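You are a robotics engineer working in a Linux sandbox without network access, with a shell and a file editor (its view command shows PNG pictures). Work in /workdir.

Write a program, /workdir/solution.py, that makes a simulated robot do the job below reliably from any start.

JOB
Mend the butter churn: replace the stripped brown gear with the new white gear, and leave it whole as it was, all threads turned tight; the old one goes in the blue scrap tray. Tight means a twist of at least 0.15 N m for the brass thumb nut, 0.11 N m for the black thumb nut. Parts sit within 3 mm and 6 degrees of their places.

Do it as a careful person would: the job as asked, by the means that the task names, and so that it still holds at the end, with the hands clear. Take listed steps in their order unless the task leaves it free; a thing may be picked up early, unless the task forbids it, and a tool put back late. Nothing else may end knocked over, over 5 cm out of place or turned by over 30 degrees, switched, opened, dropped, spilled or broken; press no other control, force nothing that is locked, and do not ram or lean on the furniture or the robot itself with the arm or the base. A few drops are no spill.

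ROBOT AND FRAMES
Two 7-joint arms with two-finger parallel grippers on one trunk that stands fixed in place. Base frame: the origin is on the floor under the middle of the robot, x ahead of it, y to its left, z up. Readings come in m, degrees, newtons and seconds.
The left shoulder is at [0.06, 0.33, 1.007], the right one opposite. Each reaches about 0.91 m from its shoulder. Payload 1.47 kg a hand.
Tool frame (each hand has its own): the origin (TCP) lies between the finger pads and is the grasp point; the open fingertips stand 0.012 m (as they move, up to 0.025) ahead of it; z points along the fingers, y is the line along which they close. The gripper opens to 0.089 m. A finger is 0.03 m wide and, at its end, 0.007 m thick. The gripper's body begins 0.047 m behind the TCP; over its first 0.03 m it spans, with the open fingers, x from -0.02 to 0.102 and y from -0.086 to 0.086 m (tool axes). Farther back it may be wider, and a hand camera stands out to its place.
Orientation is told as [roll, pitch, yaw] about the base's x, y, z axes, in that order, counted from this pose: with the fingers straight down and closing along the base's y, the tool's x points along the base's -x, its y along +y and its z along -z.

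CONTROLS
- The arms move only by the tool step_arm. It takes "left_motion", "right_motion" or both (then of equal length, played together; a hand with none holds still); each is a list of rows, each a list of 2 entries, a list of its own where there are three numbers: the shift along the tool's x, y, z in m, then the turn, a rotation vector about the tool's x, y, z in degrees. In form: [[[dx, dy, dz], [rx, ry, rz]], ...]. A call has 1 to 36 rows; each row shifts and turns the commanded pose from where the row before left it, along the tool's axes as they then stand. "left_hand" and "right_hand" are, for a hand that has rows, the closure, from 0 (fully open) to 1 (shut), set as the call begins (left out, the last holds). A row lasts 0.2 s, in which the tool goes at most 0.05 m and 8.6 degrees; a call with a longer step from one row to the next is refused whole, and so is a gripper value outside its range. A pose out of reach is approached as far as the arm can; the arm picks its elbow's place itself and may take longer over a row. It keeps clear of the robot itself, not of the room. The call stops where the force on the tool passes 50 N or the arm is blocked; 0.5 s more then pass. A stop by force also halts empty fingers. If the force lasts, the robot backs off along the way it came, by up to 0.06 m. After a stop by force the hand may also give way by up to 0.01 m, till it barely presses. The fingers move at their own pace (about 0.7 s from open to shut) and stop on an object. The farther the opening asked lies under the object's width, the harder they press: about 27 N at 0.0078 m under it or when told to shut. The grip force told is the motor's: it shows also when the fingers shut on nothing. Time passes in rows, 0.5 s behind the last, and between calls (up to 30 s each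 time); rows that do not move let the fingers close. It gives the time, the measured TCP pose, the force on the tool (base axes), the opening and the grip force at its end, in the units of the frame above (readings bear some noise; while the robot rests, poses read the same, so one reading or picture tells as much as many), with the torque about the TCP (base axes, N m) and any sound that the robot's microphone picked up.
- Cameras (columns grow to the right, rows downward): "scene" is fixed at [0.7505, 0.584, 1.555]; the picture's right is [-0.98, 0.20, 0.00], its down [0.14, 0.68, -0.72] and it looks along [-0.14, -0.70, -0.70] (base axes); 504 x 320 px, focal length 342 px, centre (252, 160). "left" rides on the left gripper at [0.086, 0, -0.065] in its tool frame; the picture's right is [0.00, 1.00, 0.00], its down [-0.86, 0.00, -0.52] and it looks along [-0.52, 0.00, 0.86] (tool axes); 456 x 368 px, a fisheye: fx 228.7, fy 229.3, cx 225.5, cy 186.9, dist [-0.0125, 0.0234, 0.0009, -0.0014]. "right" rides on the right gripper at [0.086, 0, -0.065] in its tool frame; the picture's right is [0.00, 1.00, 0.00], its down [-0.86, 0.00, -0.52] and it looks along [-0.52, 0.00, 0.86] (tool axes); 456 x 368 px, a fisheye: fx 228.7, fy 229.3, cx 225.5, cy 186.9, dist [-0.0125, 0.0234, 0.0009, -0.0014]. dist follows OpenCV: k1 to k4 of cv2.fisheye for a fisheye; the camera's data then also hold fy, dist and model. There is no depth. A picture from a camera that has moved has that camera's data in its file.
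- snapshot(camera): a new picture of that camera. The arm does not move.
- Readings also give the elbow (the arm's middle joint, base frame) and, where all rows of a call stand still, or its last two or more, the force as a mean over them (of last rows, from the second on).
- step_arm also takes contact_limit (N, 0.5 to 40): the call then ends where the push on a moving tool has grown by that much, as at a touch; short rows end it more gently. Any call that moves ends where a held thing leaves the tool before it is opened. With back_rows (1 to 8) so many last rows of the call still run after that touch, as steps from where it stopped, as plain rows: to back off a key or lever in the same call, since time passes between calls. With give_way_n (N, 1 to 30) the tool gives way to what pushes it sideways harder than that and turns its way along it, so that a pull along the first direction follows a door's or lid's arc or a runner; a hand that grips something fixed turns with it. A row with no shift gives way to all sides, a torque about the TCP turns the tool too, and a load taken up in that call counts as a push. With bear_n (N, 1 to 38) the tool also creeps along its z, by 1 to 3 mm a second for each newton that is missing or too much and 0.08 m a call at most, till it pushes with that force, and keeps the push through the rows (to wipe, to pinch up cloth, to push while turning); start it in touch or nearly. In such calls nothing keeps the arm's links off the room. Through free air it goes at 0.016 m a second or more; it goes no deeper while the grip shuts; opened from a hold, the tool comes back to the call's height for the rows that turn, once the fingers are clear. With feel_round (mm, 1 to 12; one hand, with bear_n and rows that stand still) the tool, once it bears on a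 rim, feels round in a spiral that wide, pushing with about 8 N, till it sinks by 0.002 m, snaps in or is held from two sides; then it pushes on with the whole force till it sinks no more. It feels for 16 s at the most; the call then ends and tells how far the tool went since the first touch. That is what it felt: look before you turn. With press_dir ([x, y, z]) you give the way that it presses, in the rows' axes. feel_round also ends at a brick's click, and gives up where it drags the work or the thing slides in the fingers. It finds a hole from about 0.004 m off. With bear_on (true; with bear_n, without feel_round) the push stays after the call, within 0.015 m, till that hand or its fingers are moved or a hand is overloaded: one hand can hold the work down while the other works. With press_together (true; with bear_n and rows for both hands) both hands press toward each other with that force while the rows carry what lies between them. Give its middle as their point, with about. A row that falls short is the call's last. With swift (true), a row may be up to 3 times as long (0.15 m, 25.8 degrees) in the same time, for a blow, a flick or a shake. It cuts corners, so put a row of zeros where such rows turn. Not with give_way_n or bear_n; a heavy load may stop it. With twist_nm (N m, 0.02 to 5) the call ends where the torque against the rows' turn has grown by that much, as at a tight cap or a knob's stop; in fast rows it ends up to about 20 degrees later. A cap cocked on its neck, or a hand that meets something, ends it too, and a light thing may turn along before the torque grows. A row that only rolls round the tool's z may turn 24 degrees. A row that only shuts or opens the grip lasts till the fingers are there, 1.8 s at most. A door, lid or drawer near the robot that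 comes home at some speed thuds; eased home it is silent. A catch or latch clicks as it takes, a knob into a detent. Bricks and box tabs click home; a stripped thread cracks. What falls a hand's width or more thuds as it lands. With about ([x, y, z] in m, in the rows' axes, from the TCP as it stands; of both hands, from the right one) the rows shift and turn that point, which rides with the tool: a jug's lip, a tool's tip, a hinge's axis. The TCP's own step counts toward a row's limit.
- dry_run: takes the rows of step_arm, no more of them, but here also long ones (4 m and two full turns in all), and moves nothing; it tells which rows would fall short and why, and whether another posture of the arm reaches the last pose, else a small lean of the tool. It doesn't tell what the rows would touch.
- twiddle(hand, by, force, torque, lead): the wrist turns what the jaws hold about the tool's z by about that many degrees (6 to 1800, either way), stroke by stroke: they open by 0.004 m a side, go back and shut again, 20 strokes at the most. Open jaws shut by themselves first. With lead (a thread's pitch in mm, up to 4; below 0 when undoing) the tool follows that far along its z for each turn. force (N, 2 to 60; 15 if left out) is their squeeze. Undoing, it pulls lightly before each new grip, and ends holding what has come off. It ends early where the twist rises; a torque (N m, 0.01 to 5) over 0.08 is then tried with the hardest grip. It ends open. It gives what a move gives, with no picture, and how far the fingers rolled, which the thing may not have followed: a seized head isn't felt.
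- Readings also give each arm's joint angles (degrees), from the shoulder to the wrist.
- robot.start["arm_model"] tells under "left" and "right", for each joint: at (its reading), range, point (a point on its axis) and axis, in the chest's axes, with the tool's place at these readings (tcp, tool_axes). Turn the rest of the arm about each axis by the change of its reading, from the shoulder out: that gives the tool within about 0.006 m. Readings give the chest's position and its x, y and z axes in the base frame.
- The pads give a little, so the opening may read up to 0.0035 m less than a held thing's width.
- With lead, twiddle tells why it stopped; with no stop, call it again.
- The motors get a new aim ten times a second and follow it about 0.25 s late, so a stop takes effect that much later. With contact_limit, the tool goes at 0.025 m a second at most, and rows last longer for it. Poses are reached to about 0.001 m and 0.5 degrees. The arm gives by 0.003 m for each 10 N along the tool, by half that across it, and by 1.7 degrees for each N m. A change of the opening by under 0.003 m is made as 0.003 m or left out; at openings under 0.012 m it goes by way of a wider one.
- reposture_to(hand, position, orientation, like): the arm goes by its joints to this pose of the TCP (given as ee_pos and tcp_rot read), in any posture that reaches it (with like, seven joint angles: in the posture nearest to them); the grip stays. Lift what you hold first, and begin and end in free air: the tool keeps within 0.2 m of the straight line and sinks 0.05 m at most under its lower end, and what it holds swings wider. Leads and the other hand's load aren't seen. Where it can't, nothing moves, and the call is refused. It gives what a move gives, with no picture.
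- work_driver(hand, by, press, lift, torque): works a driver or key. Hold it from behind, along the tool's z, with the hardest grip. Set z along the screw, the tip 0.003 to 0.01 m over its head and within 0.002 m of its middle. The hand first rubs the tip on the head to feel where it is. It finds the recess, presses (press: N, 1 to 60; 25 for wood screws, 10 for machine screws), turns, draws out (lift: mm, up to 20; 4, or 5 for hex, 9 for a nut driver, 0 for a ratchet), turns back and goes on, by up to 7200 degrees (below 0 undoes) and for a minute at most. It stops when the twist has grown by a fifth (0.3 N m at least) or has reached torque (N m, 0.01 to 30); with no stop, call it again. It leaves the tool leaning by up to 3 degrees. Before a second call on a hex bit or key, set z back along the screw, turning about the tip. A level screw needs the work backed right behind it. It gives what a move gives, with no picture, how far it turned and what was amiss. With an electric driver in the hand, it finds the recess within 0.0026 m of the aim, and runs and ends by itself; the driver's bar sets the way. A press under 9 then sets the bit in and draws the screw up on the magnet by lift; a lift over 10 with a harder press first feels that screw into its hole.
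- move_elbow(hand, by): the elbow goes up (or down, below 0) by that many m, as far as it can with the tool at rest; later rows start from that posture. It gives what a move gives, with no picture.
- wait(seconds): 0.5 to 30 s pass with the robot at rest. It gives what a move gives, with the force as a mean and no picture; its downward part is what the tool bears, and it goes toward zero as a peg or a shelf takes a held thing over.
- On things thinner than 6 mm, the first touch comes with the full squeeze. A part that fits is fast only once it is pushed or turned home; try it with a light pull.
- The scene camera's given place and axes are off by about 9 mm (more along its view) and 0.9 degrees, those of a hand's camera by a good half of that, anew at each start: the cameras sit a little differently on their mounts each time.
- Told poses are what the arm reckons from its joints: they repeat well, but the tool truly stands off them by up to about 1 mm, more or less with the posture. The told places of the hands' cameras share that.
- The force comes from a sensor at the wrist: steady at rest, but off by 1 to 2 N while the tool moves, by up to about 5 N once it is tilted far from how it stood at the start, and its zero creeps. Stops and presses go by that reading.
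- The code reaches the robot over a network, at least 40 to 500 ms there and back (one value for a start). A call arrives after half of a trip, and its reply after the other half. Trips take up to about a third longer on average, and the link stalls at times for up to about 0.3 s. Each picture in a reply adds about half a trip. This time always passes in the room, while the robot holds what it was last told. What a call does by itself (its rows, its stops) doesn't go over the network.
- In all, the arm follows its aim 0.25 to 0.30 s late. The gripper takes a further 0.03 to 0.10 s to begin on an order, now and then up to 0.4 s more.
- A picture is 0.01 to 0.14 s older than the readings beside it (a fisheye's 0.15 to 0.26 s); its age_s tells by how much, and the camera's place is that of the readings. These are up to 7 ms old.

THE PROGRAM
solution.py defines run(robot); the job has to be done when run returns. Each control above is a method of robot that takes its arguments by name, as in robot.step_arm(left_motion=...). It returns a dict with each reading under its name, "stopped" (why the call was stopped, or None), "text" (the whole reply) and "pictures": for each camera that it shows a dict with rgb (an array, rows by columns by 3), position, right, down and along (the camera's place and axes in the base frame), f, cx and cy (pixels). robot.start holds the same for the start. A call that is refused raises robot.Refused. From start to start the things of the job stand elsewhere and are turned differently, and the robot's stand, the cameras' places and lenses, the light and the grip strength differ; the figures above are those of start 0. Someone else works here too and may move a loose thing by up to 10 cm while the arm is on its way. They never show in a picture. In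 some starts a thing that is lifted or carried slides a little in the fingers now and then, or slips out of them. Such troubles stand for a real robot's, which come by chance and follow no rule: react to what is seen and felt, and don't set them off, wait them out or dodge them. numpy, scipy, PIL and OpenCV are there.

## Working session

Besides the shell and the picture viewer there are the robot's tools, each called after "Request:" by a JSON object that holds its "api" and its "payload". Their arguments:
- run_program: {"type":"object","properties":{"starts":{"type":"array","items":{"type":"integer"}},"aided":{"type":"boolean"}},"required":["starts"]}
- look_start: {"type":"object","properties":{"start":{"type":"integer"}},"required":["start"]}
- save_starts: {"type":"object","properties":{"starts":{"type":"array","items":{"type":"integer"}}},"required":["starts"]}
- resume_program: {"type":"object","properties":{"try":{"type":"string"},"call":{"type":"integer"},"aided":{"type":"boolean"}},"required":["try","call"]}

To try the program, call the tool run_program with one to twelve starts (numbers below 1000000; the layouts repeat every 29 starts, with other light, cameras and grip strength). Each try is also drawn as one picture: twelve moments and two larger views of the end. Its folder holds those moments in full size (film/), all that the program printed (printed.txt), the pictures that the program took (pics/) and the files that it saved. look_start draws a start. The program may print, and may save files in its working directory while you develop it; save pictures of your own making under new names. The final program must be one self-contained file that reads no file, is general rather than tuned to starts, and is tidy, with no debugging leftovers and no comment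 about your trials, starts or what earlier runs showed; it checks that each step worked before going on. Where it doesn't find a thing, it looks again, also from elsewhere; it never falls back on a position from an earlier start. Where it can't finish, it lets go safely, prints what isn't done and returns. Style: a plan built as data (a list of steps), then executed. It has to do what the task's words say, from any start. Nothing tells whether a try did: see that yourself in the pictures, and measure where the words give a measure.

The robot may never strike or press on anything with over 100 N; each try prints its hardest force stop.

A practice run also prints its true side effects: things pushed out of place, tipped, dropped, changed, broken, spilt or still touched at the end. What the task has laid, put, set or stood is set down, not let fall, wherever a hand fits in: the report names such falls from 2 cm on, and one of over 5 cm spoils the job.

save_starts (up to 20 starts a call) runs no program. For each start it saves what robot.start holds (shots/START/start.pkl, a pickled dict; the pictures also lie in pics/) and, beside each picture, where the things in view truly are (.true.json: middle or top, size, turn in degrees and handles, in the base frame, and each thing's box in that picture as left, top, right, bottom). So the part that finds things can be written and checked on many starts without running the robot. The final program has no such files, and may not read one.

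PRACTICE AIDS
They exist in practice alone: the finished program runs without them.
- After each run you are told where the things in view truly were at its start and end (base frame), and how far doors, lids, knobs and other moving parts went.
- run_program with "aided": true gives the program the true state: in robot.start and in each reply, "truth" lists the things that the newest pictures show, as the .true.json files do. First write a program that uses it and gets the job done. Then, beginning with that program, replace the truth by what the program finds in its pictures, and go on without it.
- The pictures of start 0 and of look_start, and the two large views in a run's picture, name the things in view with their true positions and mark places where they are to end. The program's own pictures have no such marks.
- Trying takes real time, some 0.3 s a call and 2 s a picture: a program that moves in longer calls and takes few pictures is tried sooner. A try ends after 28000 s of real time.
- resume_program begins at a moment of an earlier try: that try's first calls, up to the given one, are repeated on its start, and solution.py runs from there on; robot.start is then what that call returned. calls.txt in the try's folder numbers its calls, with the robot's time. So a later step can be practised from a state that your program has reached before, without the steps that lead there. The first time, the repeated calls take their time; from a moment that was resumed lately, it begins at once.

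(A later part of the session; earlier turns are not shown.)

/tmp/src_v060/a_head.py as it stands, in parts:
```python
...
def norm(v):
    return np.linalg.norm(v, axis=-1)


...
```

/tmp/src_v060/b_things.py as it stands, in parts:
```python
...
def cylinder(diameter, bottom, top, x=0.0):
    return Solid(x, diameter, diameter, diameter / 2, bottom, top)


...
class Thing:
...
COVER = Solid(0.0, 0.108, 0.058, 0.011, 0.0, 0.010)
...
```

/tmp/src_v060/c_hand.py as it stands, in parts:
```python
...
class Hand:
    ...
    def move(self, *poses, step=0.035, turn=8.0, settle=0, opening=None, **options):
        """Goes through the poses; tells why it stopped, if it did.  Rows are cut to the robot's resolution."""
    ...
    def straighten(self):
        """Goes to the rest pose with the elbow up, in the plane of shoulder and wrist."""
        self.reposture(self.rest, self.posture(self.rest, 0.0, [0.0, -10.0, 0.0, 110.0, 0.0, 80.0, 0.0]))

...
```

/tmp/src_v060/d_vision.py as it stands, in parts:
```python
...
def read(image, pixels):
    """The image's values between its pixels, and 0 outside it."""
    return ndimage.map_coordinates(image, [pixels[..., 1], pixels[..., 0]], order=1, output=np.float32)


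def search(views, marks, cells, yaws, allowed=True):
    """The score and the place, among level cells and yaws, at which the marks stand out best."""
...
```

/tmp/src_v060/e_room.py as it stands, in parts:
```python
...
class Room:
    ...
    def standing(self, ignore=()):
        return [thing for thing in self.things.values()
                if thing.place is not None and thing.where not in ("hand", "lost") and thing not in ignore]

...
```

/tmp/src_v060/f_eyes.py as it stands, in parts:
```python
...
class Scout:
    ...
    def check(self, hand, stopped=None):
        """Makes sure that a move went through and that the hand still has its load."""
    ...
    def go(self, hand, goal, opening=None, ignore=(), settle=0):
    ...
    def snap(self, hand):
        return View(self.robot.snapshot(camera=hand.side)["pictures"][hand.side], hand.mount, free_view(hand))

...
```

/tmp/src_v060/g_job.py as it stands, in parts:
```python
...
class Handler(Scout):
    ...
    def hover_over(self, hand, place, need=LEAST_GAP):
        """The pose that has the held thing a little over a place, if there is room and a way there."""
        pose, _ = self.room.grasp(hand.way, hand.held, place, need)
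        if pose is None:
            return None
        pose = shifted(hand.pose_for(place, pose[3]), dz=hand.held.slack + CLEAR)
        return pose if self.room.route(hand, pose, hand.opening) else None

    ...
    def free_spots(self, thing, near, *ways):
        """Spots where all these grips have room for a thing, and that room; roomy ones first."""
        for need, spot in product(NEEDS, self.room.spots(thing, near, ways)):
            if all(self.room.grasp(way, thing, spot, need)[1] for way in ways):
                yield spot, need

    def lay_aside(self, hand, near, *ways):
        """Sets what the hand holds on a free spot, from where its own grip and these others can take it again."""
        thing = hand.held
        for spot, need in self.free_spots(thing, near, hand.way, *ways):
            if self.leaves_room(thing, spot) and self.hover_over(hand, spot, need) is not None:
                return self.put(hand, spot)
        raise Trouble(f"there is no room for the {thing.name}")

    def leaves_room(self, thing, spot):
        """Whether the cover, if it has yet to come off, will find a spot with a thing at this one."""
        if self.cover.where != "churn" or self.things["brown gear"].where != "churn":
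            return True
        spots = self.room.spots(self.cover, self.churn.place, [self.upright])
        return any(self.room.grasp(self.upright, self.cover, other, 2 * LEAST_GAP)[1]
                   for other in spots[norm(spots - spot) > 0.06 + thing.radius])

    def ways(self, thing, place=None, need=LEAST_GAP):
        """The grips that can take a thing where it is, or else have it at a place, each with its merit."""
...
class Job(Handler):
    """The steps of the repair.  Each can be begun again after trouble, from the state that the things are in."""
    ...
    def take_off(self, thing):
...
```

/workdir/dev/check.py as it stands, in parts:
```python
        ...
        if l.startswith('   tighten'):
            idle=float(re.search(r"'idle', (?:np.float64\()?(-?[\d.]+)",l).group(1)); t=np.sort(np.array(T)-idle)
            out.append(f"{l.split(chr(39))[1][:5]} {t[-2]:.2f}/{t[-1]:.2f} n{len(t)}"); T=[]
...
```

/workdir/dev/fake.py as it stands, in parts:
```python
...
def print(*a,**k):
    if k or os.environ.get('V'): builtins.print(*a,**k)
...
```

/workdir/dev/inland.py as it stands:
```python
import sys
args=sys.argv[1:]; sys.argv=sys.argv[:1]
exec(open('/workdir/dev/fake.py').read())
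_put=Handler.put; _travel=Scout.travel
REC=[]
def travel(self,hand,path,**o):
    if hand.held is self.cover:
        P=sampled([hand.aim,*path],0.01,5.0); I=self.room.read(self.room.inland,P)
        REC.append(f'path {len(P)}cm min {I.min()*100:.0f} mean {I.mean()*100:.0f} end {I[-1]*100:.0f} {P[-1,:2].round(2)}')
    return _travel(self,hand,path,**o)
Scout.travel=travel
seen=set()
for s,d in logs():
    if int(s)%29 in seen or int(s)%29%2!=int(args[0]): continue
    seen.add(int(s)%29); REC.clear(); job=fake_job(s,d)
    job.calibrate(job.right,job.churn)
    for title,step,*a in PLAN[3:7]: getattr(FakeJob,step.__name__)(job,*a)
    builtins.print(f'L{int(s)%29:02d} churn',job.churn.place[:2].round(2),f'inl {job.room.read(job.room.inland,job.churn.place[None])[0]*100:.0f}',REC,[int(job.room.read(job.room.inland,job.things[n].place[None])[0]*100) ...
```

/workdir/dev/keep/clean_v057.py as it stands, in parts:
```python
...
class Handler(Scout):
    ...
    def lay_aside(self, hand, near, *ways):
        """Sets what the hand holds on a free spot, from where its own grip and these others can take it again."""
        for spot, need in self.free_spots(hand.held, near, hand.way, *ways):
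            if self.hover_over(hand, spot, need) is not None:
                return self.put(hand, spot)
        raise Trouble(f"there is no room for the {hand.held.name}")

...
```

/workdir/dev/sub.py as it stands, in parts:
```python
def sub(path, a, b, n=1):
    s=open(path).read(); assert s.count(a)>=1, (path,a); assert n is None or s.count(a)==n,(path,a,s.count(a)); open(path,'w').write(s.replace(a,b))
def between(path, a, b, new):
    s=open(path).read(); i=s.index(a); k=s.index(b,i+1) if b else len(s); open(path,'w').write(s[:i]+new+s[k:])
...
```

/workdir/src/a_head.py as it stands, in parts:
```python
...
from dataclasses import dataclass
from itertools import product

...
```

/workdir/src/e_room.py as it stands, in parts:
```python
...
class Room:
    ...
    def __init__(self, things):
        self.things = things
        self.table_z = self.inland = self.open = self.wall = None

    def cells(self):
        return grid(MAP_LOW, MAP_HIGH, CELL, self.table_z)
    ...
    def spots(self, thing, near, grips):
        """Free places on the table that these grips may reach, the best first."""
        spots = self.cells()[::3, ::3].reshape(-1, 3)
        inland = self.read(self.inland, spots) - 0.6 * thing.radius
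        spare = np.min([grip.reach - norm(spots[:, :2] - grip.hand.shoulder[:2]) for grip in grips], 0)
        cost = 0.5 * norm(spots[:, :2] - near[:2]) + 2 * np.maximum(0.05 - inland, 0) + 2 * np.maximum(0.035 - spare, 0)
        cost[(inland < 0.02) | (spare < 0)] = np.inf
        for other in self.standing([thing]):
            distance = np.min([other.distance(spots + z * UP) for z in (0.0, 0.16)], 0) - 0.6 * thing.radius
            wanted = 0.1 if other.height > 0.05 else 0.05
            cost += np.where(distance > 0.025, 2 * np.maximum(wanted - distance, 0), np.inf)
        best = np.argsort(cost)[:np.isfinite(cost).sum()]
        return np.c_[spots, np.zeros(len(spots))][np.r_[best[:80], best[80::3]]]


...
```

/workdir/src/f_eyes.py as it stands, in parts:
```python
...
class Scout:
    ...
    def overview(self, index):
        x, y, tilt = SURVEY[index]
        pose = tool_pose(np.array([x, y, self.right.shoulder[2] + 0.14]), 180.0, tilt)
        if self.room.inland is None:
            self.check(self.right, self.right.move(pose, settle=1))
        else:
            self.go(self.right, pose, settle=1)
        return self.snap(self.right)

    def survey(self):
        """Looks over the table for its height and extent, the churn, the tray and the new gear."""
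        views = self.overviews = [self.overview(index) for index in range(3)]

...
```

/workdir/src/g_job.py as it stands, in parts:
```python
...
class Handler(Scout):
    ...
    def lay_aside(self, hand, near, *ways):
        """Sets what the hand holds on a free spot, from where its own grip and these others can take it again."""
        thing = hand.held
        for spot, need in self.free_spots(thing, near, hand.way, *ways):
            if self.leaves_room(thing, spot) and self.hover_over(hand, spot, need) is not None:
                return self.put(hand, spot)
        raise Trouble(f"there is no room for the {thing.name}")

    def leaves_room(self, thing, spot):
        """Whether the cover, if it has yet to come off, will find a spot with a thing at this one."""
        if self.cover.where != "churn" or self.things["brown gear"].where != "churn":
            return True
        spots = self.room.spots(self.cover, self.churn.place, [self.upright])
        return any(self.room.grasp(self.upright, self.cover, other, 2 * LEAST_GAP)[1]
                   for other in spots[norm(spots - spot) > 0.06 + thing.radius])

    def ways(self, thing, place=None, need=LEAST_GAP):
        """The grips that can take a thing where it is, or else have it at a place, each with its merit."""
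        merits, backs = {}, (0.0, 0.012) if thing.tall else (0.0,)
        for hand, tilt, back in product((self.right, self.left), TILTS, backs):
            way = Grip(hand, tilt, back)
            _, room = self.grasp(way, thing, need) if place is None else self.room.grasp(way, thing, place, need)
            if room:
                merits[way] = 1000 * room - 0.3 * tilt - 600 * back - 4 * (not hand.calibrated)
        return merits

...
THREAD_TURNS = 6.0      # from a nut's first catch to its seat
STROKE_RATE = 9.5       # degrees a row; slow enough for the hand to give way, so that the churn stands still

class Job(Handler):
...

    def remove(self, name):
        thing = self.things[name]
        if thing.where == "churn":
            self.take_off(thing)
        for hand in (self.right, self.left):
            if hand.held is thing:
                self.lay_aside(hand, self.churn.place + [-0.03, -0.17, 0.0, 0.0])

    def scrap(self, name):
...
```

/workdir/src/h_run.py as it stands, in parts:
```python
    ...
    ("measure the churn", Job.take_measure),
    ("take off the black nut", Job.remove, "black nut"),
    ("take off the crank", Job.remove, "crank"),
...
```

View /tmp/m.png

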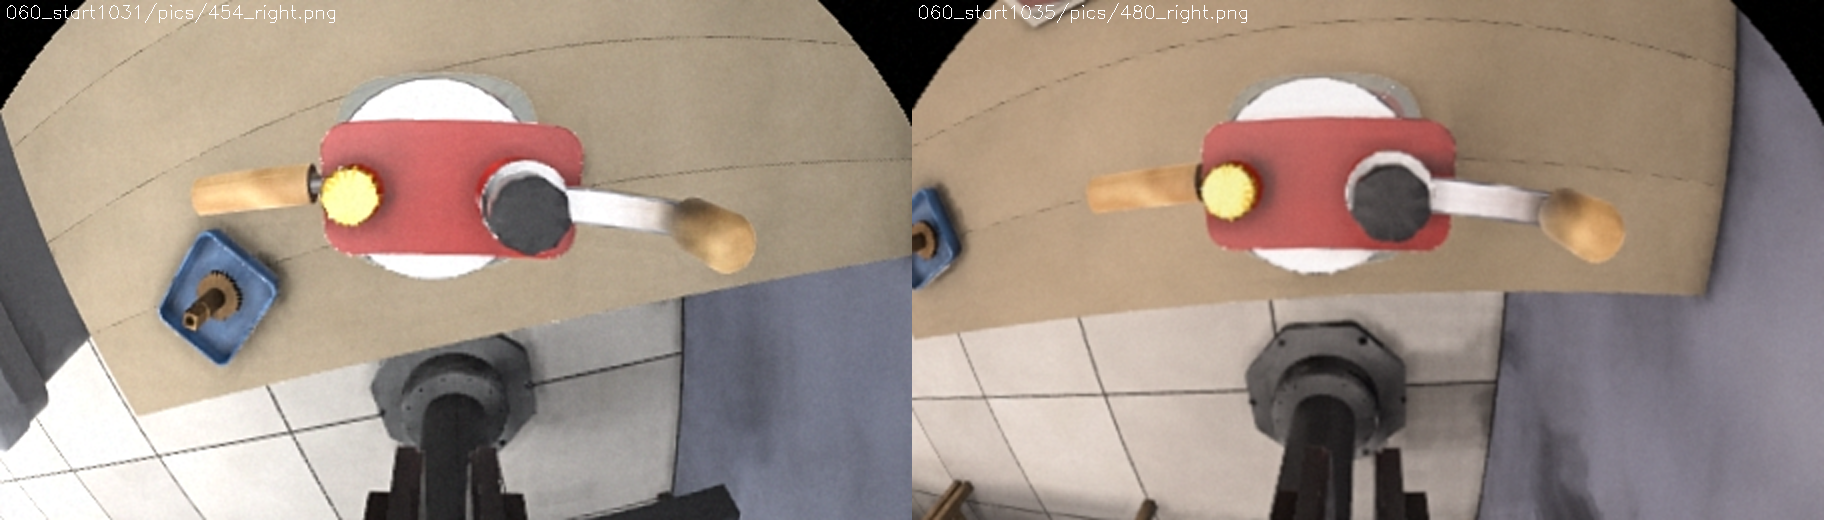

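Request:
{"api": "run_program", "payload": {"starts": [1034,1035,1028,1032], "aided": true}}

```text
start 1034: the program ran to its end; ended at 867 s after 408 calls; force stops 0; side effects: churn cover on the floor; picture: runs/061_start1034/film.png
truly, at the start (base frame, m): butter churn middle [0.682, -0.247, 0.855], turned -99.0 degrees; new white gear middle [0.808, 0.037, 0.77], turned 47.0 degrees; gear cover middle [0.676, -0.286, 0.917], turned -99.0 degrees; churn crank middle [0.667, -0.342, 0.963], turned -99.0 degrees; brass thumb nut middle [0.682, -0.248, 0.929], turned -99.0 degrees; black thumb nut middle [0.672, -0.311, 0.969], turned -99.0 degrees; stripped brown gear middle [0.672, -0.311, 0.93], turned -99.0 degrees; churn scrap top [0.652, 0.159, 0.744], turned -78.0 degrees; blue scrap tray middle [0.652, 0.159, 0.751], turned -78.0 degrees
truly, at the end (base frame, m): butter churn middle [0.681, -0.246, 0.855], turned -98.0 degrees; new white gear middle [0.673, -0.31, 0.93], turned 0.0 degrees; gear cover middle [0.323, -0.534, 0.005], turned -171.0 degrees; churn crank middle [0.704, -0.43, 0.762], turned 151.0 degrees; brass thumb nut middle [0.566, -0.415, 0.747], turned 35.0 degrees; black thumb nut middle [0.626, -0.445, 0.748], turned 142.0 degrees; stripped brown gear middle [0.652, 0.158, 0.774], turned -45.0 degrees; churn scrap top [0.652, 0.159, 0.744], turned -78.0 degrees
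Trouble at 'fit the cover': the cover has slipped out of the right hand
Trouble at 'fit the cover': the cover is nowhere to be seen
Trouble at 'fit the cover': the right hand has no clear way
Trouble at 'fit the cover': the right hand has no clear way
Trouble at 'fit the cover': the right hand has no clear way
Trouble at 'fit the cover': the right hand has no clear way
Trouble at 'take the hands away': the right hand has no clear way
Not done: fit the cover; screw on the brass nut; fit the crank; screw on the black nut; stand the churn where it stood; point the crank as it was; take the hands away

start 1035: the program ran to its end; ended at 1225 s after 490 calls; force stops 0; side effects: none; picture: runs/061_start1035/film.png
truly, at the start (base frame, m): butter churn middle [0.69, -0.098, 0.855], turned -87.0 degrees; new white gear middle [0.776, 0.141, 0.77], turned 130.0 degrees; gear cover middle [0.692, -0.137, 0.917], turned -87.0 degrees; churn crank middle [0.694, -0.193, 0.963], turned -87.0 degrees; brass thumb nut middle [0.69, -0.099, 0.929], turned -87.0 degrees; black thumb nut middle [0.693, -0.162, 0.969], turned -87.0 degrees; stripped brown gear middle [0.693, -0.162, 0.93], turned -87.0 degrees; churn scrap top [0.696, 0.36, 0.744], turned -75.0 degrees
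truly, at the end (base frame, m): butter churn middle [0.693, -0.095, 0.855], turned -92.0 degrees; new white gear middle [0.692, -0.159, 0.93], turned 175.0 degrees; gear cover middle [0.692, -0.134, 0.917], turned -92.0 degrees; churn crank middle [0.689, -0.191, 0.963], turned -95.0 degrees; brass thumb nut middle [0.693, -0.096, 0.929], turned -158.0 degrees; black thumb nut middle [0.691, -0.159, 0.969], turned -1.0 degrees; stripped brown gear middle [0.696, 0.359, 0.774], turned -112.0 degrees; churn scrap top [0.696, 0.36, 0.744], turned -75.0 degrees
truly, parts that move: wheelie bin lid turns from 0 (shut) to 110 (open) degrees: -0 at the start, -0 to -0 on the way, -0 at the end
Trouble at 'put the brown gear in the tray': the left hand has missed the brown gear
Trouble at 'put the brown gear in the tray': the left hand can't get at the brown gear
Trouble at 'fit the cover': the cover has slipped out of the right hand
Trouble at 'fit the cover': the cover has slipped out of the right hand
The churn is mended.

start 1028: the program ran to its end; ended at 992 s after 438 calls; force stops 0; side effects: none; picture: runs/061_start1028/film.png
truly, at the start (base frame, m): butter churn middle [0.66, -0.048, 0.855], turned -73.0 degrees; new white gear middle [0.623, -0.21, 0.77], turned -142.0 degrees; gear cover middle [0.672, -0.086, 0.917], turned -73.0 degrees; churn crank middle [0.688, -0.14, 0.963], turned -73.0 degrees; brass thumb nut middle [0.661, -0.05, 0.929], turned -73.0 degrees; black thumb nut middle [0.679, -0.11, 0.969], turned -73.0 degrees; stripped brown gear middle [0.679, -0.11, 0.93], turned -73.0 degrees; churn scrap top [0.812, 0.171, 0.744], turned -108.0 degrees
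truly, at the end (base frame, m): butter churn middle [0.658, -0.046, 0.855], turned -73.0 degrees; new white gear middle [0.677, -0.107, 0.93], turned -76.0 degrees; gear cover middle [0.668, -0.083, 0.917], turned -73.0 degrees; churn crank middle [0.684, -0.138, 0.963], turned -76.0 degrees; brass thumb nut middle [0.658, -0.047, 0.929], turned -155.0 degrees; black thumb nut middle [0.676, -0.107, 0.969], turned -152.0 degrees; stripped brown gear middle [0.812, 0.168, 0.774], turned 10.0 degrees; churn scrap top [0.812, 0.171, 0.744], turned -108.0 degrees
truly, parts that move: wheelie bin lid turns from 0 (shut) to 110 (open) degrees: -0 at the start, -0 to -0 on the way, -0 at the end
Trouble at 'fit the cover': the cover has slipped out of the right hand
Trouble at 'fit the cover': the cover has slipped out of the right hand
The churn is mended.

start 1032: the program ran to its end; ended at 1044 s after 444 calls; force stops 0; side effects: none; picture: runs/061_start1032/film.png
truly, at the start (base frame, m): butter churn middle [0.724, -0.166, 0.855], turned -103.0 degrees; new white gear middle [0.853, -0.109, 0.77], turned 47.0 degrees; gear cover middle [0.715, -0.205, 0.917], turned -103.0 degrees; churn crank middle [0.703, -0.26, 0.963], turned -103.0 degrees; brass thumb nut middle [0.723, -0.167, 0.929], turned -103.0 degrees; black thumb nut middle [0.71, -0.229, 0.969], turned -103.0 degrees; stripped brown gear middle [0.71, -0.229, 0.93], turned -103.0 degrees; churn scrap top [0.717, 0.314, 0.744], turned -105.0 degrees
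truly, at the end (base frame, m): butter churn middle [0.722, -0.165, 0.855], turned -102.0 degrees; new white gear middle [0.708, -0.228, 0.93], turned -15.0 degrees; gear cover middle [0.713, -0.203, 0.917], turned -103.0 degrees; churn crank middle [0.701, -0.258, 0.964], turned -106.0 degrees; brass thumb nut middle [0.721, -0.166, 0.929], turned -155.0 degrees; black thumb nut middle [0.708, -0.228, 0.969], turned 34.0 degrees; stripped brown gear middle [0.716, 0.313, 0.774], turned -51.0 degrees; churn scrap top [0.717, 0.314, 0.744], turned -105.0 degrees
truly, parts that move: wheelie bin lid turns from 0 (shut) to 110 (open) degrees: -0 at the start, -0 to -0 on the way, -0 at the end
Trouble at 'fit the crank': the fingers don't find the flats of the gear
The churn is mended.
```

```bash
cd /workdir; for r in 061_start1034 061_start1035 061_start1028; do echo "#### $r"; grep -n -B4 -A7 "left the tool" runs/$r/trace.txt | grep -v -E "set_elbow|search|fit |note " | sed -E 's/ +/ /g; s/\[ /[/g; s/\[buttec[^]]*\][^]]*\] \[whiteg[^]]*\][^]]*\]//' | cut -c1-190; done
```

```text
#### 061_start1034
396-#234 t575 r pick>come_down>move 7r {'contact_limit': 5} p[0.5936 -0.0553 0.7643] r[-0.1 0. -149.9] F[0.1 -0.2 -0.2] T[0.01 0.03 -0.01] w0.084 j3 10.9 
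397-#235 t577 r pick>seize>grip 1r {'right_hand': 1.0} p[0.5935 -0.0553 0.7643] r[-0.1 0. -149.5] F[0.3 -0.3 0. ] T[0.06 -0.02 0.01] w0.058 j3 11.0 
398-#236 t579 r install>pick>move 3r {} p[0.5929 -0.0552 0.7885] r[-0.1 0. -149.4] F[0.1 -0.2 -1.6] T[0. 0.04 0. ] w0.058 j3 11.5 
400:#237 t582 r go>travel>move 15r {} p[0.6319 -0.2719 1.0224] r[0. 0.1 -101.7] F[0.4 -0.1 -0.4] T[-0.02 0.05 -0.01] w0.0 j3 16.5 stopped in row 11 (right hand): the held thing left the tool
401-#238 t583 r travel>check>grip 1r {'right_hand': 0.05405405405405406} p[0.6319 -0.2719 1.0225] r[0. 0. -101.8] F[0.2 -0.2 -0.1] T[0.01 0.03 -0.02] w0.084 j3 16.5 heard: thud
402-#239 t586 r check>feel>move 7r {'contact_limit': 5} p[0.6317 -0.2721 1.0522] r[-0.1 0. -101.8] F[0.1 -0.3 -0.3] T[0.03 0.04 -0.01] w0.084 j3 16.5 
405-#240 t589 r go>travel>move 13r {} p[0.5195 -0.2837 0.81 ] r[-0.1 23.7 -174.2] F[0.3 -0.2 -0.3] T[-0.01 0.04 0.02] w0.084 j3 6.2 
406-#241 snap 25 retrieve>lie_of>locate>snap  [gearc [0.323 -0.534 0.005] -171 0] [churnc [0.704 -0.43 0.762] 151 0] [thumbn [0.566 -0.415 0.747] 35 0] [thumbn [0.626 -0.445 0.748] 142 0] [b
#### 061_start1035
491-#272 t695 r pick>seize>grip 1r {'right_hand': 1.0} p[0.6239 0.0515 0.7633] r[0.1 0.1 179.6] F[-0.4 -0.6 1. ] T[0.11 -0.11 0.02] w0.058 j3 6.9 
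492-#273 t696 r install>pick>move 3r {} p[0.6238 0.0512 0.7881] r[0.1 0.1 179.6] F[-0.1 -0.4 -0.5] T[0.07 -0.02 0.01] w0.058 j3 7.0 
494-#274 t702 r go>travel>move 21r {} p[0.6911 -0.136 1.0093] r[0.2 0. -88.1] F[-0.3 -0.4 -0.6] T[0.07 -0.07 0.01] w0.058 j3 19.1 
495:#275 t705 r insert>feel>move 22r {'contact_limit': 9} p[0.6915 -0.1357 0.9497] r[0.1 -0.1 -88.1] F[0.1 -0.7 0.9] T[0.12 -0.01 0.01] w0.0036 j3 19.2 stopped in row 16 (right hand): the he
496-#276 t707 r insert>check>grip 1r {'right_hand': 0.05405405405405406} p[0.6915 -0.1359 0.9499] r[0.2 0. -88.1] F[-0.3 -0.5 1. ] T[0.08 -0.06 0.01] w0.0837 j3 19.2 
497-#277 t709 r check>feel>move 7r {'contact_limit': 5} p[0.6914 -0.1361 0.9795] r[0.1 0. -88.1] F[-0.3 -0.4 0.7] T[0.06 -0.06 0.01] w0.0837 j3 19.1 
500-#278 t713 r go>travel>move 13r {} p[0.6189 -0.1585 1.0414] r[0. 0.2 -162.4] F[-0.2 -0.6 0.9] T[0.09 -0.05 0.02] w0.0837 j3 9.2 
501-#279 snap 34 retrieve>take_off>locate>snap  [gearc [0.691 -0.137 0.917] -87 0] [churnc [0.716 -0.352 0.762] -159 0] [thumbn [0.61 -0.34 0.747] 61 0] [thumbn [0.657 -0.31 0.748] 131 0] [b
--
510-#283 t724 r take_off>feel>move 15r {'contact_limit': 8} p[0.6914 -0.1359 1.0083] r[-0.1 0.1 -88.2] F[-0.4 -0.1 -0.5] T[0.01 -0.08 0.01] w0.0585 j3 18.3 
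511-== step 10 install ('cover',)
513-#284 t730 r go>travel>move 19r {} p[0.6262 0.0507 0.7892] r[0. 0.2 -179.6] F[-0.5 -0.6 1.4] T[0.1 -0.09 0.01] w0.058 j3 5.1 
514:#285 t731 r put>feel>move 11r {'contact_limit': 3} p[0.6258 0.0507 0.7864] r[0.1 0.1 -179.7] F[-0.5 -0.5 0.9] T[0.08 -0.09 0.02] w0.0 j3 5.1 stopped in row 1 (right hand): the held thing
515-#286 t733 r put>check>grip 1r {'right_hand': 0.05405405405405406} p[0.6258 0.0506 0.7865] r[0. 0.1 -179.6] F[-0.4 -0.6 0.9] T[0.09 -0.07 0.01] w0.0837 j3 5.1 
516-#287 t735 r check>feel>move 7r {'contact_limit': 5} p[0.6257 0.0505 0.8161] r[0. 0.1 -179.6] F[-0.6 -0.4 0.8] T[0.06 -0.11 0.01] w0.0837 j3 5.2 
519-#288 t737 r go>travel>move 8r {} p[0.5667 0.0103 0.8229] r[0. 12.2 -146. ] F[-0.4 -0.4 0.9] T[0.05 -0.06 0.02] w0.0837 j3 12.2 
520-#289 snap 35 retrieve>lie_of>locate>snap  [gearc [0.623 0.046 0.745] 178 0] [churnc [0.716 -0.352 0.762] -159 0] [thumbn [0.61 -0.34 0.747] 61 0] [thumbn [0.657 -0.31 0.748] 131 0] [brow
#### 061_start1028
371-#215 t503 r go>travel>move 6r {'right_hand': 0.05405405405405406} p[0.7293 -0.4157 0.7897] r[0. 0. 170.3] F[0. 0.2 0.2] T[-0.03 -0.02 0. ] w0.084 j3 -3.7 
372-#216 t505 r pick>come_down>move 7r {'contact_limit': 5} p[0.729 -0.4152 0.7648] r[0. 0. 169.9] F[-0.2 0.1 0.2] T[-0.01 -0.05 -0.01] w0.084 j3 -3.7 
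373-#217 t506 r pick>seize>grip 1r {'right_hand': 1.0} p[0.7289 -0.4151 0.7647] r[0. 0. 169.9] F[0.2 0.1 0.2] T[-0.03 0.03 0.01] w0.058 j3 -3.7 
374:#218 t508 r install>pick>move 3r {} p[0.7294 -0.415 0.7908] r[0. 0.1 169.9] F[0. 0.2 0.3] T[-0.02 -0.03 0.01] w0.0009 j3 -3.8 stopped in row 3 (right hand): the held thing left the tool;
375-#219 t509 r pick>check>grip 1r {'right_hand': 0.05405405405405406} p[0.729 -0.4148 0.7906] r[0. 0. 169.8] F[-0.1 0.2 0.1] T[-0.04 -0.03 0. ] w0.0843 j3 -3.8 
376-#220 t511 r check>feel>move 7r {'contact_limit': 5} p[0.7293 -0.4154 0.821 ] r[0. 0.1 169.8] F[-0.2 0. -0.1] T[-0.01 -0.06 -0.01] w0.0843 j3 -3.9 
379-#221 t513 r go>travel>move 6r {} p[0.6591 -0.4058 0.8249] r[-0.1 11.9 172.8] F[0.1 -0.2 -0.2] T[0.04 0. -0.01] w0.0843 j3 -3.5 
380-#222 snap 24 retrieve>lie_of>locate>snap  [gearc [0.761 -0.455 0.745] 171 0] [churnc [0.595 -0.41 0.762] 170 0] [thumbn [0.61 -0.34 0.747] 174 0] [thumbn [0.685 -0.324 0.748] 120 0] [bro
--
407-#230 t528 r pick>come_down>move 7r {'contact_limit': 5} p[0.7611 -0.4557 0.7648] r[0.1 0. 171.5] F[-0.1 0.3 0. ] T[-0.04 -0.03 0. ] w0.0843 j3 -3.2 
408-#231 t530 r pick>seize>grip 1r {'right_hand': 1.0} p[0.7611 -0.4558 0.7647] r[0.1 0. 171.5] F[-0.4 0.3 1. ] T[0.02 0.09 0.03] w0.058 j3 -3.2 
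409-#232 t531 r install>pick>move 3r {} p[0.7613 -0.4558 0.7895] r[0.1 0. 171.5] F[0.1 0. -1.4] T[-0.01 -0.01 -0.01] w0.058 j3 -3.2 
411:#233 t534 r go>travel>move 24r {} p[0.6625 -0.3555 0.9487] r[-0.1 0.2 -159.5] F[-0.2 0.1 0. ] T[0. -0.04 -0.01] w0.0 j3 2.6 stopped in row 9 (right hand): the held thing left the tool; t
412-#234 t536 r travel>check>grip 1r {'right_hand': 0.05405405405405406} p[0.6626 -0.3554 0.9486] r[-0.1 0.2 -159.6] F[-0.2 0. 0. ] T[0.01 -0.04 0. ] w0.084 j3 2.6 
413-#235 t538 r check>feel>move 7r {'contact_limit': 5} p[0.6625 -0.3554 0.9789] r[-0.1 0.3 -159.6] F[-0.1 0.1 0.1] T[-0.01 -0.03 -0.01] w0.084 j3 2.6 
416-#236 t540 r go>travel>move 8r {} p[0.592 -0.3522 0.825 ] r[0.4 12. 177.8] F[0. -0.1 0.1] T[0.01 -0.01 -0.02] w0.084 j3 -0.8 
417-#237 snap 28 retrieve>lie_of>locate>snap  [gearc [0.676 -0.4 0.755] -162 11] [churnc [0.591 -0.413 0.763] 173 0] [thumbn [0.61 -0.34 0.747] 174 0] [thumbn [0.685 -0.324 0.748] 120 0] [br
```

```bash
cd /workdir; n=$(grep -n "nowhere to be seen" runs/061_start1034/trace.txt | head -1 | cut -d: -f1); tail -n +$((n-6)) runs/061_start1034/trace.txt | sed -E 's/ +/ /g; s/\[ /[/g' | cut -c1-150 | grep -v snap | head -90
```

```text
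 search 0.27 [1.12 -0.45 0.7401 180. ]
#268 t646 r travel>set_elbow>reposture 0r {'hand': 'right'} p[0.7 -0.3393 1.147 ] r[-0.3 40. 179.8] F[0.2 -0.3 -0.4] T[0. 0.01 0.03] w0.084 j3 42.5 
 set_elbow 0.042
#269 t649 r go>travel>move 11r {} p[0.4801 -0.2004 1.1467] r[0.1 30.2 -180. ] F[0.5 -0.2 -0.6] T[-0.01 0.06 0.01] w0.084 j3 35.3 
 search 0.27 [1.12 -0.45 0.7401 180. ]
Trouble at 'fit the cover': the cover is nowhere to be seen
 set_elbow 0.048
#271 t655 r go>travel>move 13r {} p[0.5197 -0.2836 0.8111] r[-0.2 24. -174.5] F[0.6 -0.3 -0.5] T[0. 0.06 0.02] w0.084 j3 31.0 
 search 0.0 [0.4418 -0.4625 0.7401 0. ]
 set_elbow 0.083
#273 t660 r go>travel>move 13r {} p[0.5706 -0.3297 1.1467] r[-0.2 30. -179.9] F[0.5 -0.3 -0.7] T[-0.01 0.04 0.01] w0.084 j3 38.7 
 set_elbow 0.091
#275 t663 r go>travel>move 10r {} p[0.5702 -0.1099 1.1462] r[0. 29.9 -179.9] F[0.3 -0.5 -0.5] T[0.02 0.02 0.03] w0.084 j3 70.1 
 search 0.11 [0.925 0.01 0.7401 172.5 ]
 set_elbow 0.093
#277 t666 r go>travel>move 10r {} p[0.5703 0.1103 1.1468] r[0. 29.9 -179.9] F[0.5 -0.4 -0.5] T[0. 0.05 0.03] w0.084 j3 111.0 
 search 0.12 [1.015 -0.4 0.7401 270. ]
 set_elbow 0.094
#279 t670 r go>travel>move 8r {} p[0.6796 0.0202 1.1466] r[0. 40.1 179.8] F[0.4 -0.3 -0.5] T[0. 0.03 0.03] w0.084 j3 111.1 
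 search 0.28 [1.12 -0.45 0.7401 180. ]
 set_elbow 0.088
#281 t674 r go>travel>move 9r {} p[0.6997 -0.1802 1.1473] r[0. 40.1 179.9] F[0.5 -0.5 -0.6] T[0.01 0.02 0.05] w0.084 j3 104.0 
 search 0.27 [1.12 -0.45 0.7401 180. ]
 set_elbow 0.101
#283 t679 r go>travel>move 8r {} p[0.7001 -0.3398 1.1473] r[0. 40.1 179.9] F[0.4 -0.9 -0.7] T[0.06 0. 0.09] w0.084 j3 103.4 
 search 0.27 [1.12 -0.45 0.7401 180. ]
#285 t683 r travel>set_elbow>reposture 0r {'hand': 'right'} p[0.7002 -0.3398 1.1475] r[0. 40. 179.8] F[0.6 -0.5 -0.7] T[0.02 0.04 0.05] w0.084 j3 80.9
#286 t684 r travel>set_elbow>reposture 0r {'hand': 'right'} p[0.7001 -0.3395 1.147 ] r[-0.1 40. 179.7] F[0.5 -0.6 -1. ] T[0.03 0. 0.06] w0.084 j3 82.1
#287 t685 r travel>set_elbow>reposture 0r {'hand': 'right'} p[0.7002 -0.34 1.1472] r[-0.1 40. 179.7] F[0.5 -0.6 -0.6] T[0.03 0.03 0.06] w0.084 j3 83.0
 set_elbow -0.048
#288 t687 r travel>set_elbow>reposture 0r {'hand': 'right'} p[0.7 -0.3401 1.1476] r[-0.1 40. 179.7] F[0.4 -0.7 -0.6] T[0.04 0.02 0.05] w0.084 j3 64.8 
#289 t688 r travel>set_elbow>reposture 0r {'hand': 'right'} p[0.6998 -0.3398 1.1471] r[-0.2 40. 179.7] F[0.4 -0.4 -0.7] T[0.02 0.01 0.03] w0.084 j3 66
 set_elbow -0.037
#290 t690 r travel>set_elbow>reposture 0r {'hand': 'right'} p[0.6999 -0.3398 1.1474] r[-0.2 40. 179.7] F[0.4 -0.5 -0.8] T[0.01 0. 0.04] w0.084 j3 68.9
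#291 t690 r travel>set_elbow>reposture 0r {'hand': 'right'} p[0.6999 -0.3397 1.1471] r[-0.2 40. 179.7] F[0.5 -0.3 -0.8] T[-0.01 0.01 0.02] w0.084 j3 7
 set_elbow -0.018
#292 t692 r go>feel>move 3r {'contact_limit': 5} p[0.6998 -0.3398 1.1628] r[-0.1 40. 179.7] F[0.4 -0.3 -0.6] T[0. 0.02 0.02] w0.084 j3 70.7 
#293 t693 r travel>set_elbow>reposture 0r {'hand': 'right'} p[0.6997 -0.3394 1.1625] r[-0.2 40. 179.7] F[0.5 -0.4 -0.5] T[0.01 0.05 0.04] w0.084 j3 72
#294 t694 r travel>set_elbow>reposture 0r {'hand': 'right'} p[0.6998 -0.3398 1.1625] r[-0.2 40. 179.6] F[0.5 -0.3 -0.6] T[0. 0.02 0.04] w0.084 j3 74.6
 set_elbow -0.022
#295 t696 r travel>set_elbow>reposture 0r {'hand': 'right'} p[0.6997 -0.3399 1.1625] r[-0.2 40. 179.7] F[0.6 -0.6 -0.3] T[0.03 0.08 0.07] w0.084 j3 76
#296 t697 r travel>set_elbow>reposture 0r {'hand': 'right'} p[0.6997 -0.3396 1.1624] r[-0.2 40. 179.7] F[0.5 -0.5 -0.5] T[0.03 0.04 0.06] w0.084 j3 77
 set_elbow 0.005
#297 t698 r travel>travel>move 4r {} p[0.6353 -0.3351 1.1547] r[0. 35. 179.8] F[0.6 -0.5 -0.6] T[0.02 0.06 0.05] w0.084 j3 67.1 
#298 t700 r travel>set_elbow>reposture 0r {'hand': 'right'} p[0.6351 -0.3347 1.1542] r[-0.2 34.9 179.7] F[0.5 -0.5 -0.5] T[0.02 0.05 0.04] w0.084 j3 7
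 set_elbow 0.036
#299 t702 r travel>travel>move 4r {} p[0.5701 -0.3303 1.1471] r[-0.1 30.2 -179.8] F[0.5 -0.4 -0.6] T[0.02 0.05 0.03] w0.084 j3 55.1 
#301 t703 r travel>set_elbow>reposture 0r {'hand': 'right'} p[0.5701 -0.3301 1.1469] r[0. 30.2 180. ] F[0.7 -0.3 -0.5] T[0.01 0.08 0.02] w0.084 j3 46.
 set_elbow 0.054
#302 t706 r go>travel>move 10r {} p[0.5702 -0.11 1.1469] r[0. 30.2 180. ] F[0.4 -0.5 -0.4] T[0.02 0.04 0.02] w0.084 j3 71.4 
 search 0.12 [1.12 -0.415 0.7401 180. ]
 set_elbow 0.054
#304 t710 r go>travel>move 10r {} p[0.5703 0.1101 1.1468] r[0. 30.2 180. ] F[0.5 -0.3 -0.4] T[0. 0.06 0.02] w0.084 j3 102.6 
 search 0.12 [1.015 -0.4 0.7401 270. ]
 set_elbow 0.083
#306 t714 r go>travel>move 8r {} p[0.6795 0.0198 1.1468] r[0.1 39.9 180. ] F[0.5 -0.4 -0.7] T[0.02 0.01 0.05] w0.084 j3 102.6 
 search 0.28 [1.12 -0.45 0.7401 180. ]
 set_elbow 0.068
#308 t718 r go>travel>move 9r {} p[0.6995 -0.1801 1.1467] r[0.1 39.9 -180. ] F[0.4 -0.5 -0.6] T[0.03 0.02 0.05] w0.084 j3 96.2 
 search 0.27 [1.12 -0.45 0.7401 172.5 ]
 set_elbow 0.074
#310 t722 r go>travel>move 8r {} p[0.7001 -0.3399 1.1468] r[0. 39.8 -180. ] F[0.5 -0.5 -0.6] T[0.03 0.03 0.05] w0.084 j3 96.7 
 search 0.27 [1.12 -0.45 0.7401 172.5 ]
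#312 t726 r travel>set_elbow>reposture 0r {'hand': 'right'} p[0.7 -0.3397 1.1473] r[0.2 39.8 -179.8] F[0.4 -0.4 -0.7] T[0.03 -0.01 0.04] w0.084 j3 78.
#313 t728 r travel>set_elbow>reposture 0r {'hand': 'right'} p[0.7001 -0.3401 1.1473] r[0.1 39.9 179.8] F[0.4 -0.3 -0.4] T[0. 0.05 0.04] w0.084 j3 60.7
#314 t729 r travel>set_elbow>reposture 0r {'hand': 'right'} p[0.7 -0.3399 1.1472] r[-0.1 39.8 179.8] F[0.2 -0.3 -0.7] T[-0.01 -0.02 0.04] w0.084 j3 63
 set_elbow -0.042
#315 t730 r travel>set_elbow>reposture 0r {'hand': 'right'} p[0.7002 -0.3395 1.1469] r[0. 39.9 179.8] F[0.5 -0.3 -0.4] T[0.02 0.05 0.03] w0.084 j3 65.
 set_elbow -0.037
#316 t732 r travel>set_elbow>reposture 0r {'hand': 'right'} p[0.7002 -0.3396 1.1467] r[-0.1 39.9 179.8] F[0.3 -0.3 -0.7] T[0.02 -0.01 0.03] w0.084 j3 
#317 t733 r travel>set_elbow>reposture 0r {'hand': 'right'} p[0.7001 -0.3398 1.1467] r[0. 39.8 179.8] F[0.5 -0.4 -0.6] T[0. 0.02 0.04] w0.084 j3 69.8 
 set_elbow -0.02
#318 t734 r go>feel>move 3r {'contact_limit': 5} p[0.7002 -0.3397 1.162 ] r[0. 39.9 179.8] F[0.7 -0.4 -0.5] T[0.02 0.07 0.04] w0.084 j3 69.2 
Trouble at 'fit the cover': the right hand has no clear way
#319 t735 r travel>set_elbow>reposture 0r {'hand': 'right'} p[0.7002 -0.3394 1.1616] r[-0.1 39.8 179.8] F[0.5 -0.3 -0.7] T[0.01 0.03 0.03] w0.084 j3 7
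#320 t736 r travel>set_elbow>reposture 0r {'hand': 'right'} p[0.7 -0.3399 1.1618] r[0. 39.8 179.8] F[0.3 -0.3 -0.5] T[0. 0.03 0.04] w0.084 j3 73.4 
 set_elbow -0.065
#321 t738 r travel>set_elbow>reposture 0r {'hand': 'right'} p[0.7002 -0.3397 1.1616] r[0. 39.8 179.8] F[0.7 -0.3 -0.7] T[-0.01 0.05 0.02] w0.084 j3 75
#322 t739 r travel>set_elbow>reposture 0r {'hand': 'right'} p[0.7003 -0.34 1.1617] r[0. 39.9 179.8] F[0.5 -0.3 -0.7] T[0. 0.02 0.02] w0.084 j3 77.1 
 set_elbow -0.027
#323 t740 r travel>set_elbow>reposture 0r {'hand': 'right'} p[0.7006 -0.3404 1.1617] r[0.2 40. 179.9] F[0.7 -0.6 -0.8] T[0.02 0.04 0.06] w0.084 j3 63.
#324 t742 r travel>set_elbow>reposture 0r {'hand': 'right'} p[0.6996 -0.3405 1.1618] r[0. 39.9 179.8] F[0.4 -0.3 -0.5] T[0. 0.04 0.02] w0.084 j3 65.7 
#325 t743 r travel>set_elbow>reposture 0r {'hand': 'right'} p[0.6999 -0.3404 1.1619] r[0. 39.9 179.8] F[0.4 -0.7 -0.6] T[0.04 0.03 0.07] w0.084 j3 68.
 set_elbow -0.031
#326 t744 r go>feel>move 3r {'contact_limit': 5} p[0.7001 -0.3402 1.1769] r[0.1 39.9 179.8] F[0.4 -0.5 -0.7] T[0.02 0.01 0.05] w0.084 j3 68.0 
#327 t745 r travel>set_elbow>reposture 0r {'hand': 'right'} p[0.7002 -0.3399 1.1768] r[0. 39.9 179.8] F[0.5 -0.3 -0.6] T[0.02 0.03 0.03] w0.084 j3 70.
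#328 t746 r travel>set_elbow>reposture 0r {'hand': 'right'} p[0.7002 -0.3398 1.1766] r[0. 39.9 179.9] F[0.5 -0.1 -0.8] T[-0.03 0.01 0. ] w0.084 j3 71.
 set_elbow -0.027
#329 t748 r travel>set_elbow>reposture 0r {'hand': 'right'} p[0.7002 -0.34 1.1771] r[0. 39.9 179.9] F[0.7 -0.4 -0.7] T[0.01 0.04 0.03] w0.084 j3 74.0 
#330 t749 r travel>set_elbow>reposture 0r {'hand': 'right'} p[0.7002 -0.3399 1.1766] r[0. 39.9 179.9] F[0.6 -0.5 -0.7] T[0.02 0.03 0.04] w0.084 j3 75.
```

```bash
cd /workdir; python3 dev/carries.py '02[4-9]_*' '03[0-9]_*' '04[0-9]_*' '05[0-6]_*' '061_*' 2>/dev/null | cut -c1-230; ls runs | wc -l
```

```text
027_start29 slide crank dt9 1.8
027_start46 slide whiteg dt8 7.4
028_start60 **SLIP cover T dt3 path15 rise13 locate w0.0
028_start61 slide cover dt12 3.0
028_start62 slide crank dt9 3.3 | slide brassn dt12 2.8 | **SLIP cover C dt3 path5 rise5 take_off w0.0
029_start61 slide whiteg dt82 6.6 | slide whiteg dt71 12.1
029_start62 slide crank dt10 3.4 | slide brassn dt12 1.9 | slide brassn dt8 5.1 | slide brassn dt9 4.1 | slide-in crank dt17 3.8
029_start63 **SLIP cover C dt2 path2 rise2 take_off w0.0248 | **SLIP cover T dt1 path3 rise3 install w0.0357
029_start65 slide whiteg dt6 7.6
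193
```

```bash
cd /workdir; cat > dev/holds.py <<'E'
# per part: seconds held aloft, and what happened, over all logged tries without forced drops
import sys,glob,re,os,numpy as np,collections
held=collections.Counter(); ev=collections.defaultdict(list); tries=0
for d in sorted(glob.glob('/workdir/runs/0[3-6]*')):
    if not os.path.exists(d+'/trace.txt') or '! drop' in open(d+'/printed.txt').read(): continue
    cur=None; tries+=1
    for l in open(d+'/trace.txt'):
        if l.startswith('== step'): cur=l.split("'")[1] if "'" in l else None
        m=re.search(r"^#\d+ t(\d+) (.) (\S+) .*?p\[(.*?)\] r\[(.*?)\] F\[(.*?)\].* w([0-9.]+)",l)
        if not m: continue
        who,p=m[3],np.array([*map(float,m[4].split())])
        if 'left the tool' in l: ev[cur].append('SLIP'); continue
        if 'put>feel' in who:
            held[cur]+=1
            z0={'cover':.7635,'brown gear':.786,'white gear':.786}.get(cur,.768); dz=(p[2]-z0)*1000
            if dz>2.2 and not (cur=='brown gear' and dz<5.8): ev[cur].append(round(dz,1))
print(tries)
for k in held: print(k,held[k],ev[k])
E
python3 dev/holds.py | sed 's/np.float64//g'
```

```text
80
black nut 74 [(4.2), (2.5), (2.3), (2.3)]
crank 81 [(4.6), 'SLIP', (2.4), (2.5)]
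brass nut 68 [(17.7), (3.5), (3.5), (2.3)]
cover 61 ['SLIP', 'SLIP', 'SLIP', (4.4), 'SLIP', 'SLIP', 'SLIP', 'SLIP', (3.2), 'SLIP', (4.1), 'SLIP', 'SLIP', 'SLIP', 'SLIP', 'SLIP', 'SLIP', 'SLIP']
brown gear 122 ['SLIP', (6.9), (11.2)]
white gear 46 [(8.6), (9.0), (9.2), (8.1), (10.6)]
None 12 [(7.7), (22.1)]
```

```bash
cd /workdir; cat > /tmp/e.py <<'E'
exec(open('dev/sub.py').read())
sub(E,'''        self.table_z = self.inland = self.open = self.wall = None
''','''        self.table_z = self.inland = self.open = self.wall = None
        self.reserved = []      # stand-ins for things that are yet to be set down
''')
sub(E,'''        cost = 0.5 * norm(spots[:, :2] - near[:2]) + 2 * np.maximum(0.05 - inland, 0) + 2 * np.maximum(0.035 - spare, 0)
        cost[(inland < 0.02) | (spare < 0)] = np.inf
        for other in self.standing([thing]):
''','''        cost = 0.5 * norm(spots[:, :2] - near[:2]) + 12 * np.maximum(0.12 - inland, 0) ** 2
        cost += np.where((inland < 0.02) | (spare < 0), np.inf, 2 * np.maximum(0.035 - spare, 0))
        for other in self.standing([thing]) + self.reserved:
''')
sub(G,'''            if self.leaves_room(thing, spot) and self.hover_over(hand, spot, need) is not None:
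''','''            if self.hover_over(hand, spot, need) is not None:
''')
between(G,'''    def leaves_room(''','''    def ways(''','')
sub(G,'''    def remove(self, name):
        thing = self.things[name]
        if thing.where == "churn":
            self.take_off(thing)
        for hand in (self.right, self.left):
            if hand.held is thing:
                self.lay_aside(hand, self.churn.place + [-0.03, -0.17, 0.0, 0.0])
''','''    def reserve_spot(self):
        """Keeps the safest spot on the table free for the cover, of which the fingers get the least hold."""
        spots = islice(self.free_spots(self.cover, self.churn.place + BESIDE_CHURN, self.upright), 1)
        disc = cylinder(COVER.length, COVER.bottom, COVER.top)
        self.room.reserved = [Thing("spot", (disc,), (), place=spot) for spot, _ in spots]

    def remove(self, name):
        thing = self.things[name]
        if thing is self.cover:
            self.room.reserved = []
        if thing.where == "churn":
            self.take_off(thing)
        for hand in (self.right, self.left):
            if hand.held is thing:
                self.lay_aside(hand, self.churn.place + BESIDE_CHURN)
''')
sub(G,'''STROKE_RATE = 9.5 ''','''BESIDE_CHURN = np.array([0.0, -0.17, 0.0, 0.0])     # about where its parts are laid
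STROKE_RATE = 9.5 ''')
sub(A,'from itertools import product','from itertools import islice, product')
sub(H,'''    ("take off the black nut",''','''    ("choose a spot for the cover", Job.reserve_spot),
    ("take off the black nut",''')
sub(F,'''        if self.room.inland is None:
            self.check(self.right, self.right.move(pose, settle=1))
        else:
            self.go(self.right, pose, settle=1)
        return self.snap(self.right)
''','''        if self.room.inland is None:
            self.check(self.right, self.right.move(pose, settle=1))
        else:
            if index == 0:      # each round of the table winds the arm up a little
                self.go(self.right, self.right.rest)
                self.right.straighten()
            self.go(self.right, pose, settle=1)
        return self.snap(self.right)
''')
E
cat dev/sub.py; python3 /tmp/e.py; sed -i 's/PLAN\[3:7\]/PLAN[3:8]/' dev/inland.py; grep -n "PLAN\[" dev/*.py | cut -c1-170;  export OMP_NUM_THREADS=1 OPENBLAS_NUM_THREADS=1; (python3 dev/inland.py 0 > /tmp/i0.txt 2>&1 & python3 dev/inland.py 1 > /tmp/i1.txt 2>&1; wait); sort /tmp/i0.txt /tmp/i1.txt | tr -d "'"
```

```text
def sub(path, a, b, n=1):
    s=open(path).read(); assert s.count(a)>=1, (path,a); assert n is None or s.count(a)==n,(path,a,s.count(a)); open(path,'w').write(s.replace(a,b))
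def between(path, a, b, new):
    s=open(path).read(); i=s.index(a); k=s.index(b,i+1) if b else len(s); open(path,'w').write(s[:i]+new+s[k:])
A,B,C,D,E,F,G,H=['/workdir/src/'+n+'.py' for n in 'a_head b_things c_hand d_vision e_room f_eyes g_job h_run'.split()]
dev/droptail.py:22:PLAN = PLAN[:11] + PLAN[14:15] + PLAN[-1:]
dev/fake.py:77:        for title,step,*a in PLAN[3:]: getattr(FakeJob,step.__name__)(job,*a)
dev/inland.py:17:    for title,step,*a in PLAN[3:8]: getattr(FakeJob,step.__name__)(job,*a)
dev/resume.py:13:PLAN = PLAN[{step}:{last}]
dev/shifttail.py:8:PLAN = PLAN[:3] + [("shift", _shift, np.array([-0.02, 0.0, 0, 30.0]))] + PLAN[3:9] + PLAN[10:13] + [("shift", _shift, np.array([0, 0.03, 0, -20.0]))] +
dev/short.py:1:PLAN = PLAN[:4]
dev/synth.py:19:    for title,step,*a in PLAN[3:]:
dev/upsets.py:75:                later=[e for e in PLAN[i+1:] if e[2:]==entry[2:]]
dev/upsets.py:80:                    try: err=steps(j,PLAN[i+1:k+1] if N<0 else [later[0]] if False else [e for e in PLAN[i+1:k+1]][-1:]) if False else probe(j,entry[2])
                                    ~~~~~~~~~~~~~~~~~~~~~~~~~~~~~~^^^^^^^^
    for title,step,*a in PLAN[3:8]: getattr(FakeJob,step.__name__)(job,*a)
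  File "/workdir/dev/inland.py", line 17, in <module>
  File "<string>", line 1179, in lay_aside
  File "<string>", line 1418, in remove
L01 churn [ 0.7 -0.2] inl 14 [path 42cm min 8 mean 10 end 8 [0.64 0.02]] [5, 16, 5]
L02 churn [ 0.72 -0.35] inl 19 [path 41cm min 16 mean 17 end 16 [ 0.7  -0.55]] [8, 17, 6]
L03 churn [ 0.62 -0.15] inl 9 [path 52cm min 9 mean 12 end 14 [ 0.67 -0.34]] [11, 14, 18]
L04 churn [ 0.67 -0.25] inl 15 [path 46cm min 12 mean 13 end 12 [0.64 0.  ]] [3, 7, 4]
L05 churn [ 0.67 -0.22] inl 10 [path 43cm min 10 mean 13 end 14 [ 0.71 -0.43]] [8, 8, 5]
L07 churn [ 0.69 -0.24] inl 13 [path 48cm min 13 mean 15 end 15 [ 0.71 -0.45]] [5, 9, 4]
L09 churn [ 0.68 -0.23] inl 11 [path 50cm min 5 mean 8 end 5 [0.62 0.08]] [8, 12, 3]
L11 churn [ 0.61 -0.13] inl 9 [path 44cm min 9 mean 11 end 12 [ 0.64 -0.34]] [12, 14, 6]
L13 churn [ 0.67 -0.08] inl 14 [path 48cm min 15 mean 16 end 15 [ 0.73 -0.33]] [10, 16, 14]
L15 churn [ 0.65 -0.17] inl 13 [path 46cm min 13 mean 15 end 15 [ 0.67 -0.39]] [6, 7, 9]
L17 churn [ 0.72 -0.2 ] inl 15 [path 47cm min 12 mean 14 end 16 [ 0.73 -0.4 ]] [6, 6, 4]
L19 churn [ 0.68 -0.28] inl 15 [path 42cm min 13 mean 14 end 13 [ 0.67 -0.46]] [5, 10, 15]
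L21 churn [ 0.69 -0.17] inl 17 [path 50cm min 13 mean 15 end 20 [ 0.72 -0.47]] [8, 11, 15]
L23 churn [ 0.65 -0.13] inl 13 [path 48cm min 13 mean 14 end 15 [ 0.67 -0.32]] [15, 12, 15]
L25 churn [ 0.63 -0.17] inl 11 [path 43cm min 11 mean 12 end 12 [ 0.64 -0.37]] [14, 20, 8]
L27 churn [ 0.66 -0.23] inl 14 [path 53cm min 13 mean 13 end 13 [ 0.65 -0.57]] [6, 11, 7]
Traceback (most recent call last):
Trouble: there is no room for the crank
```

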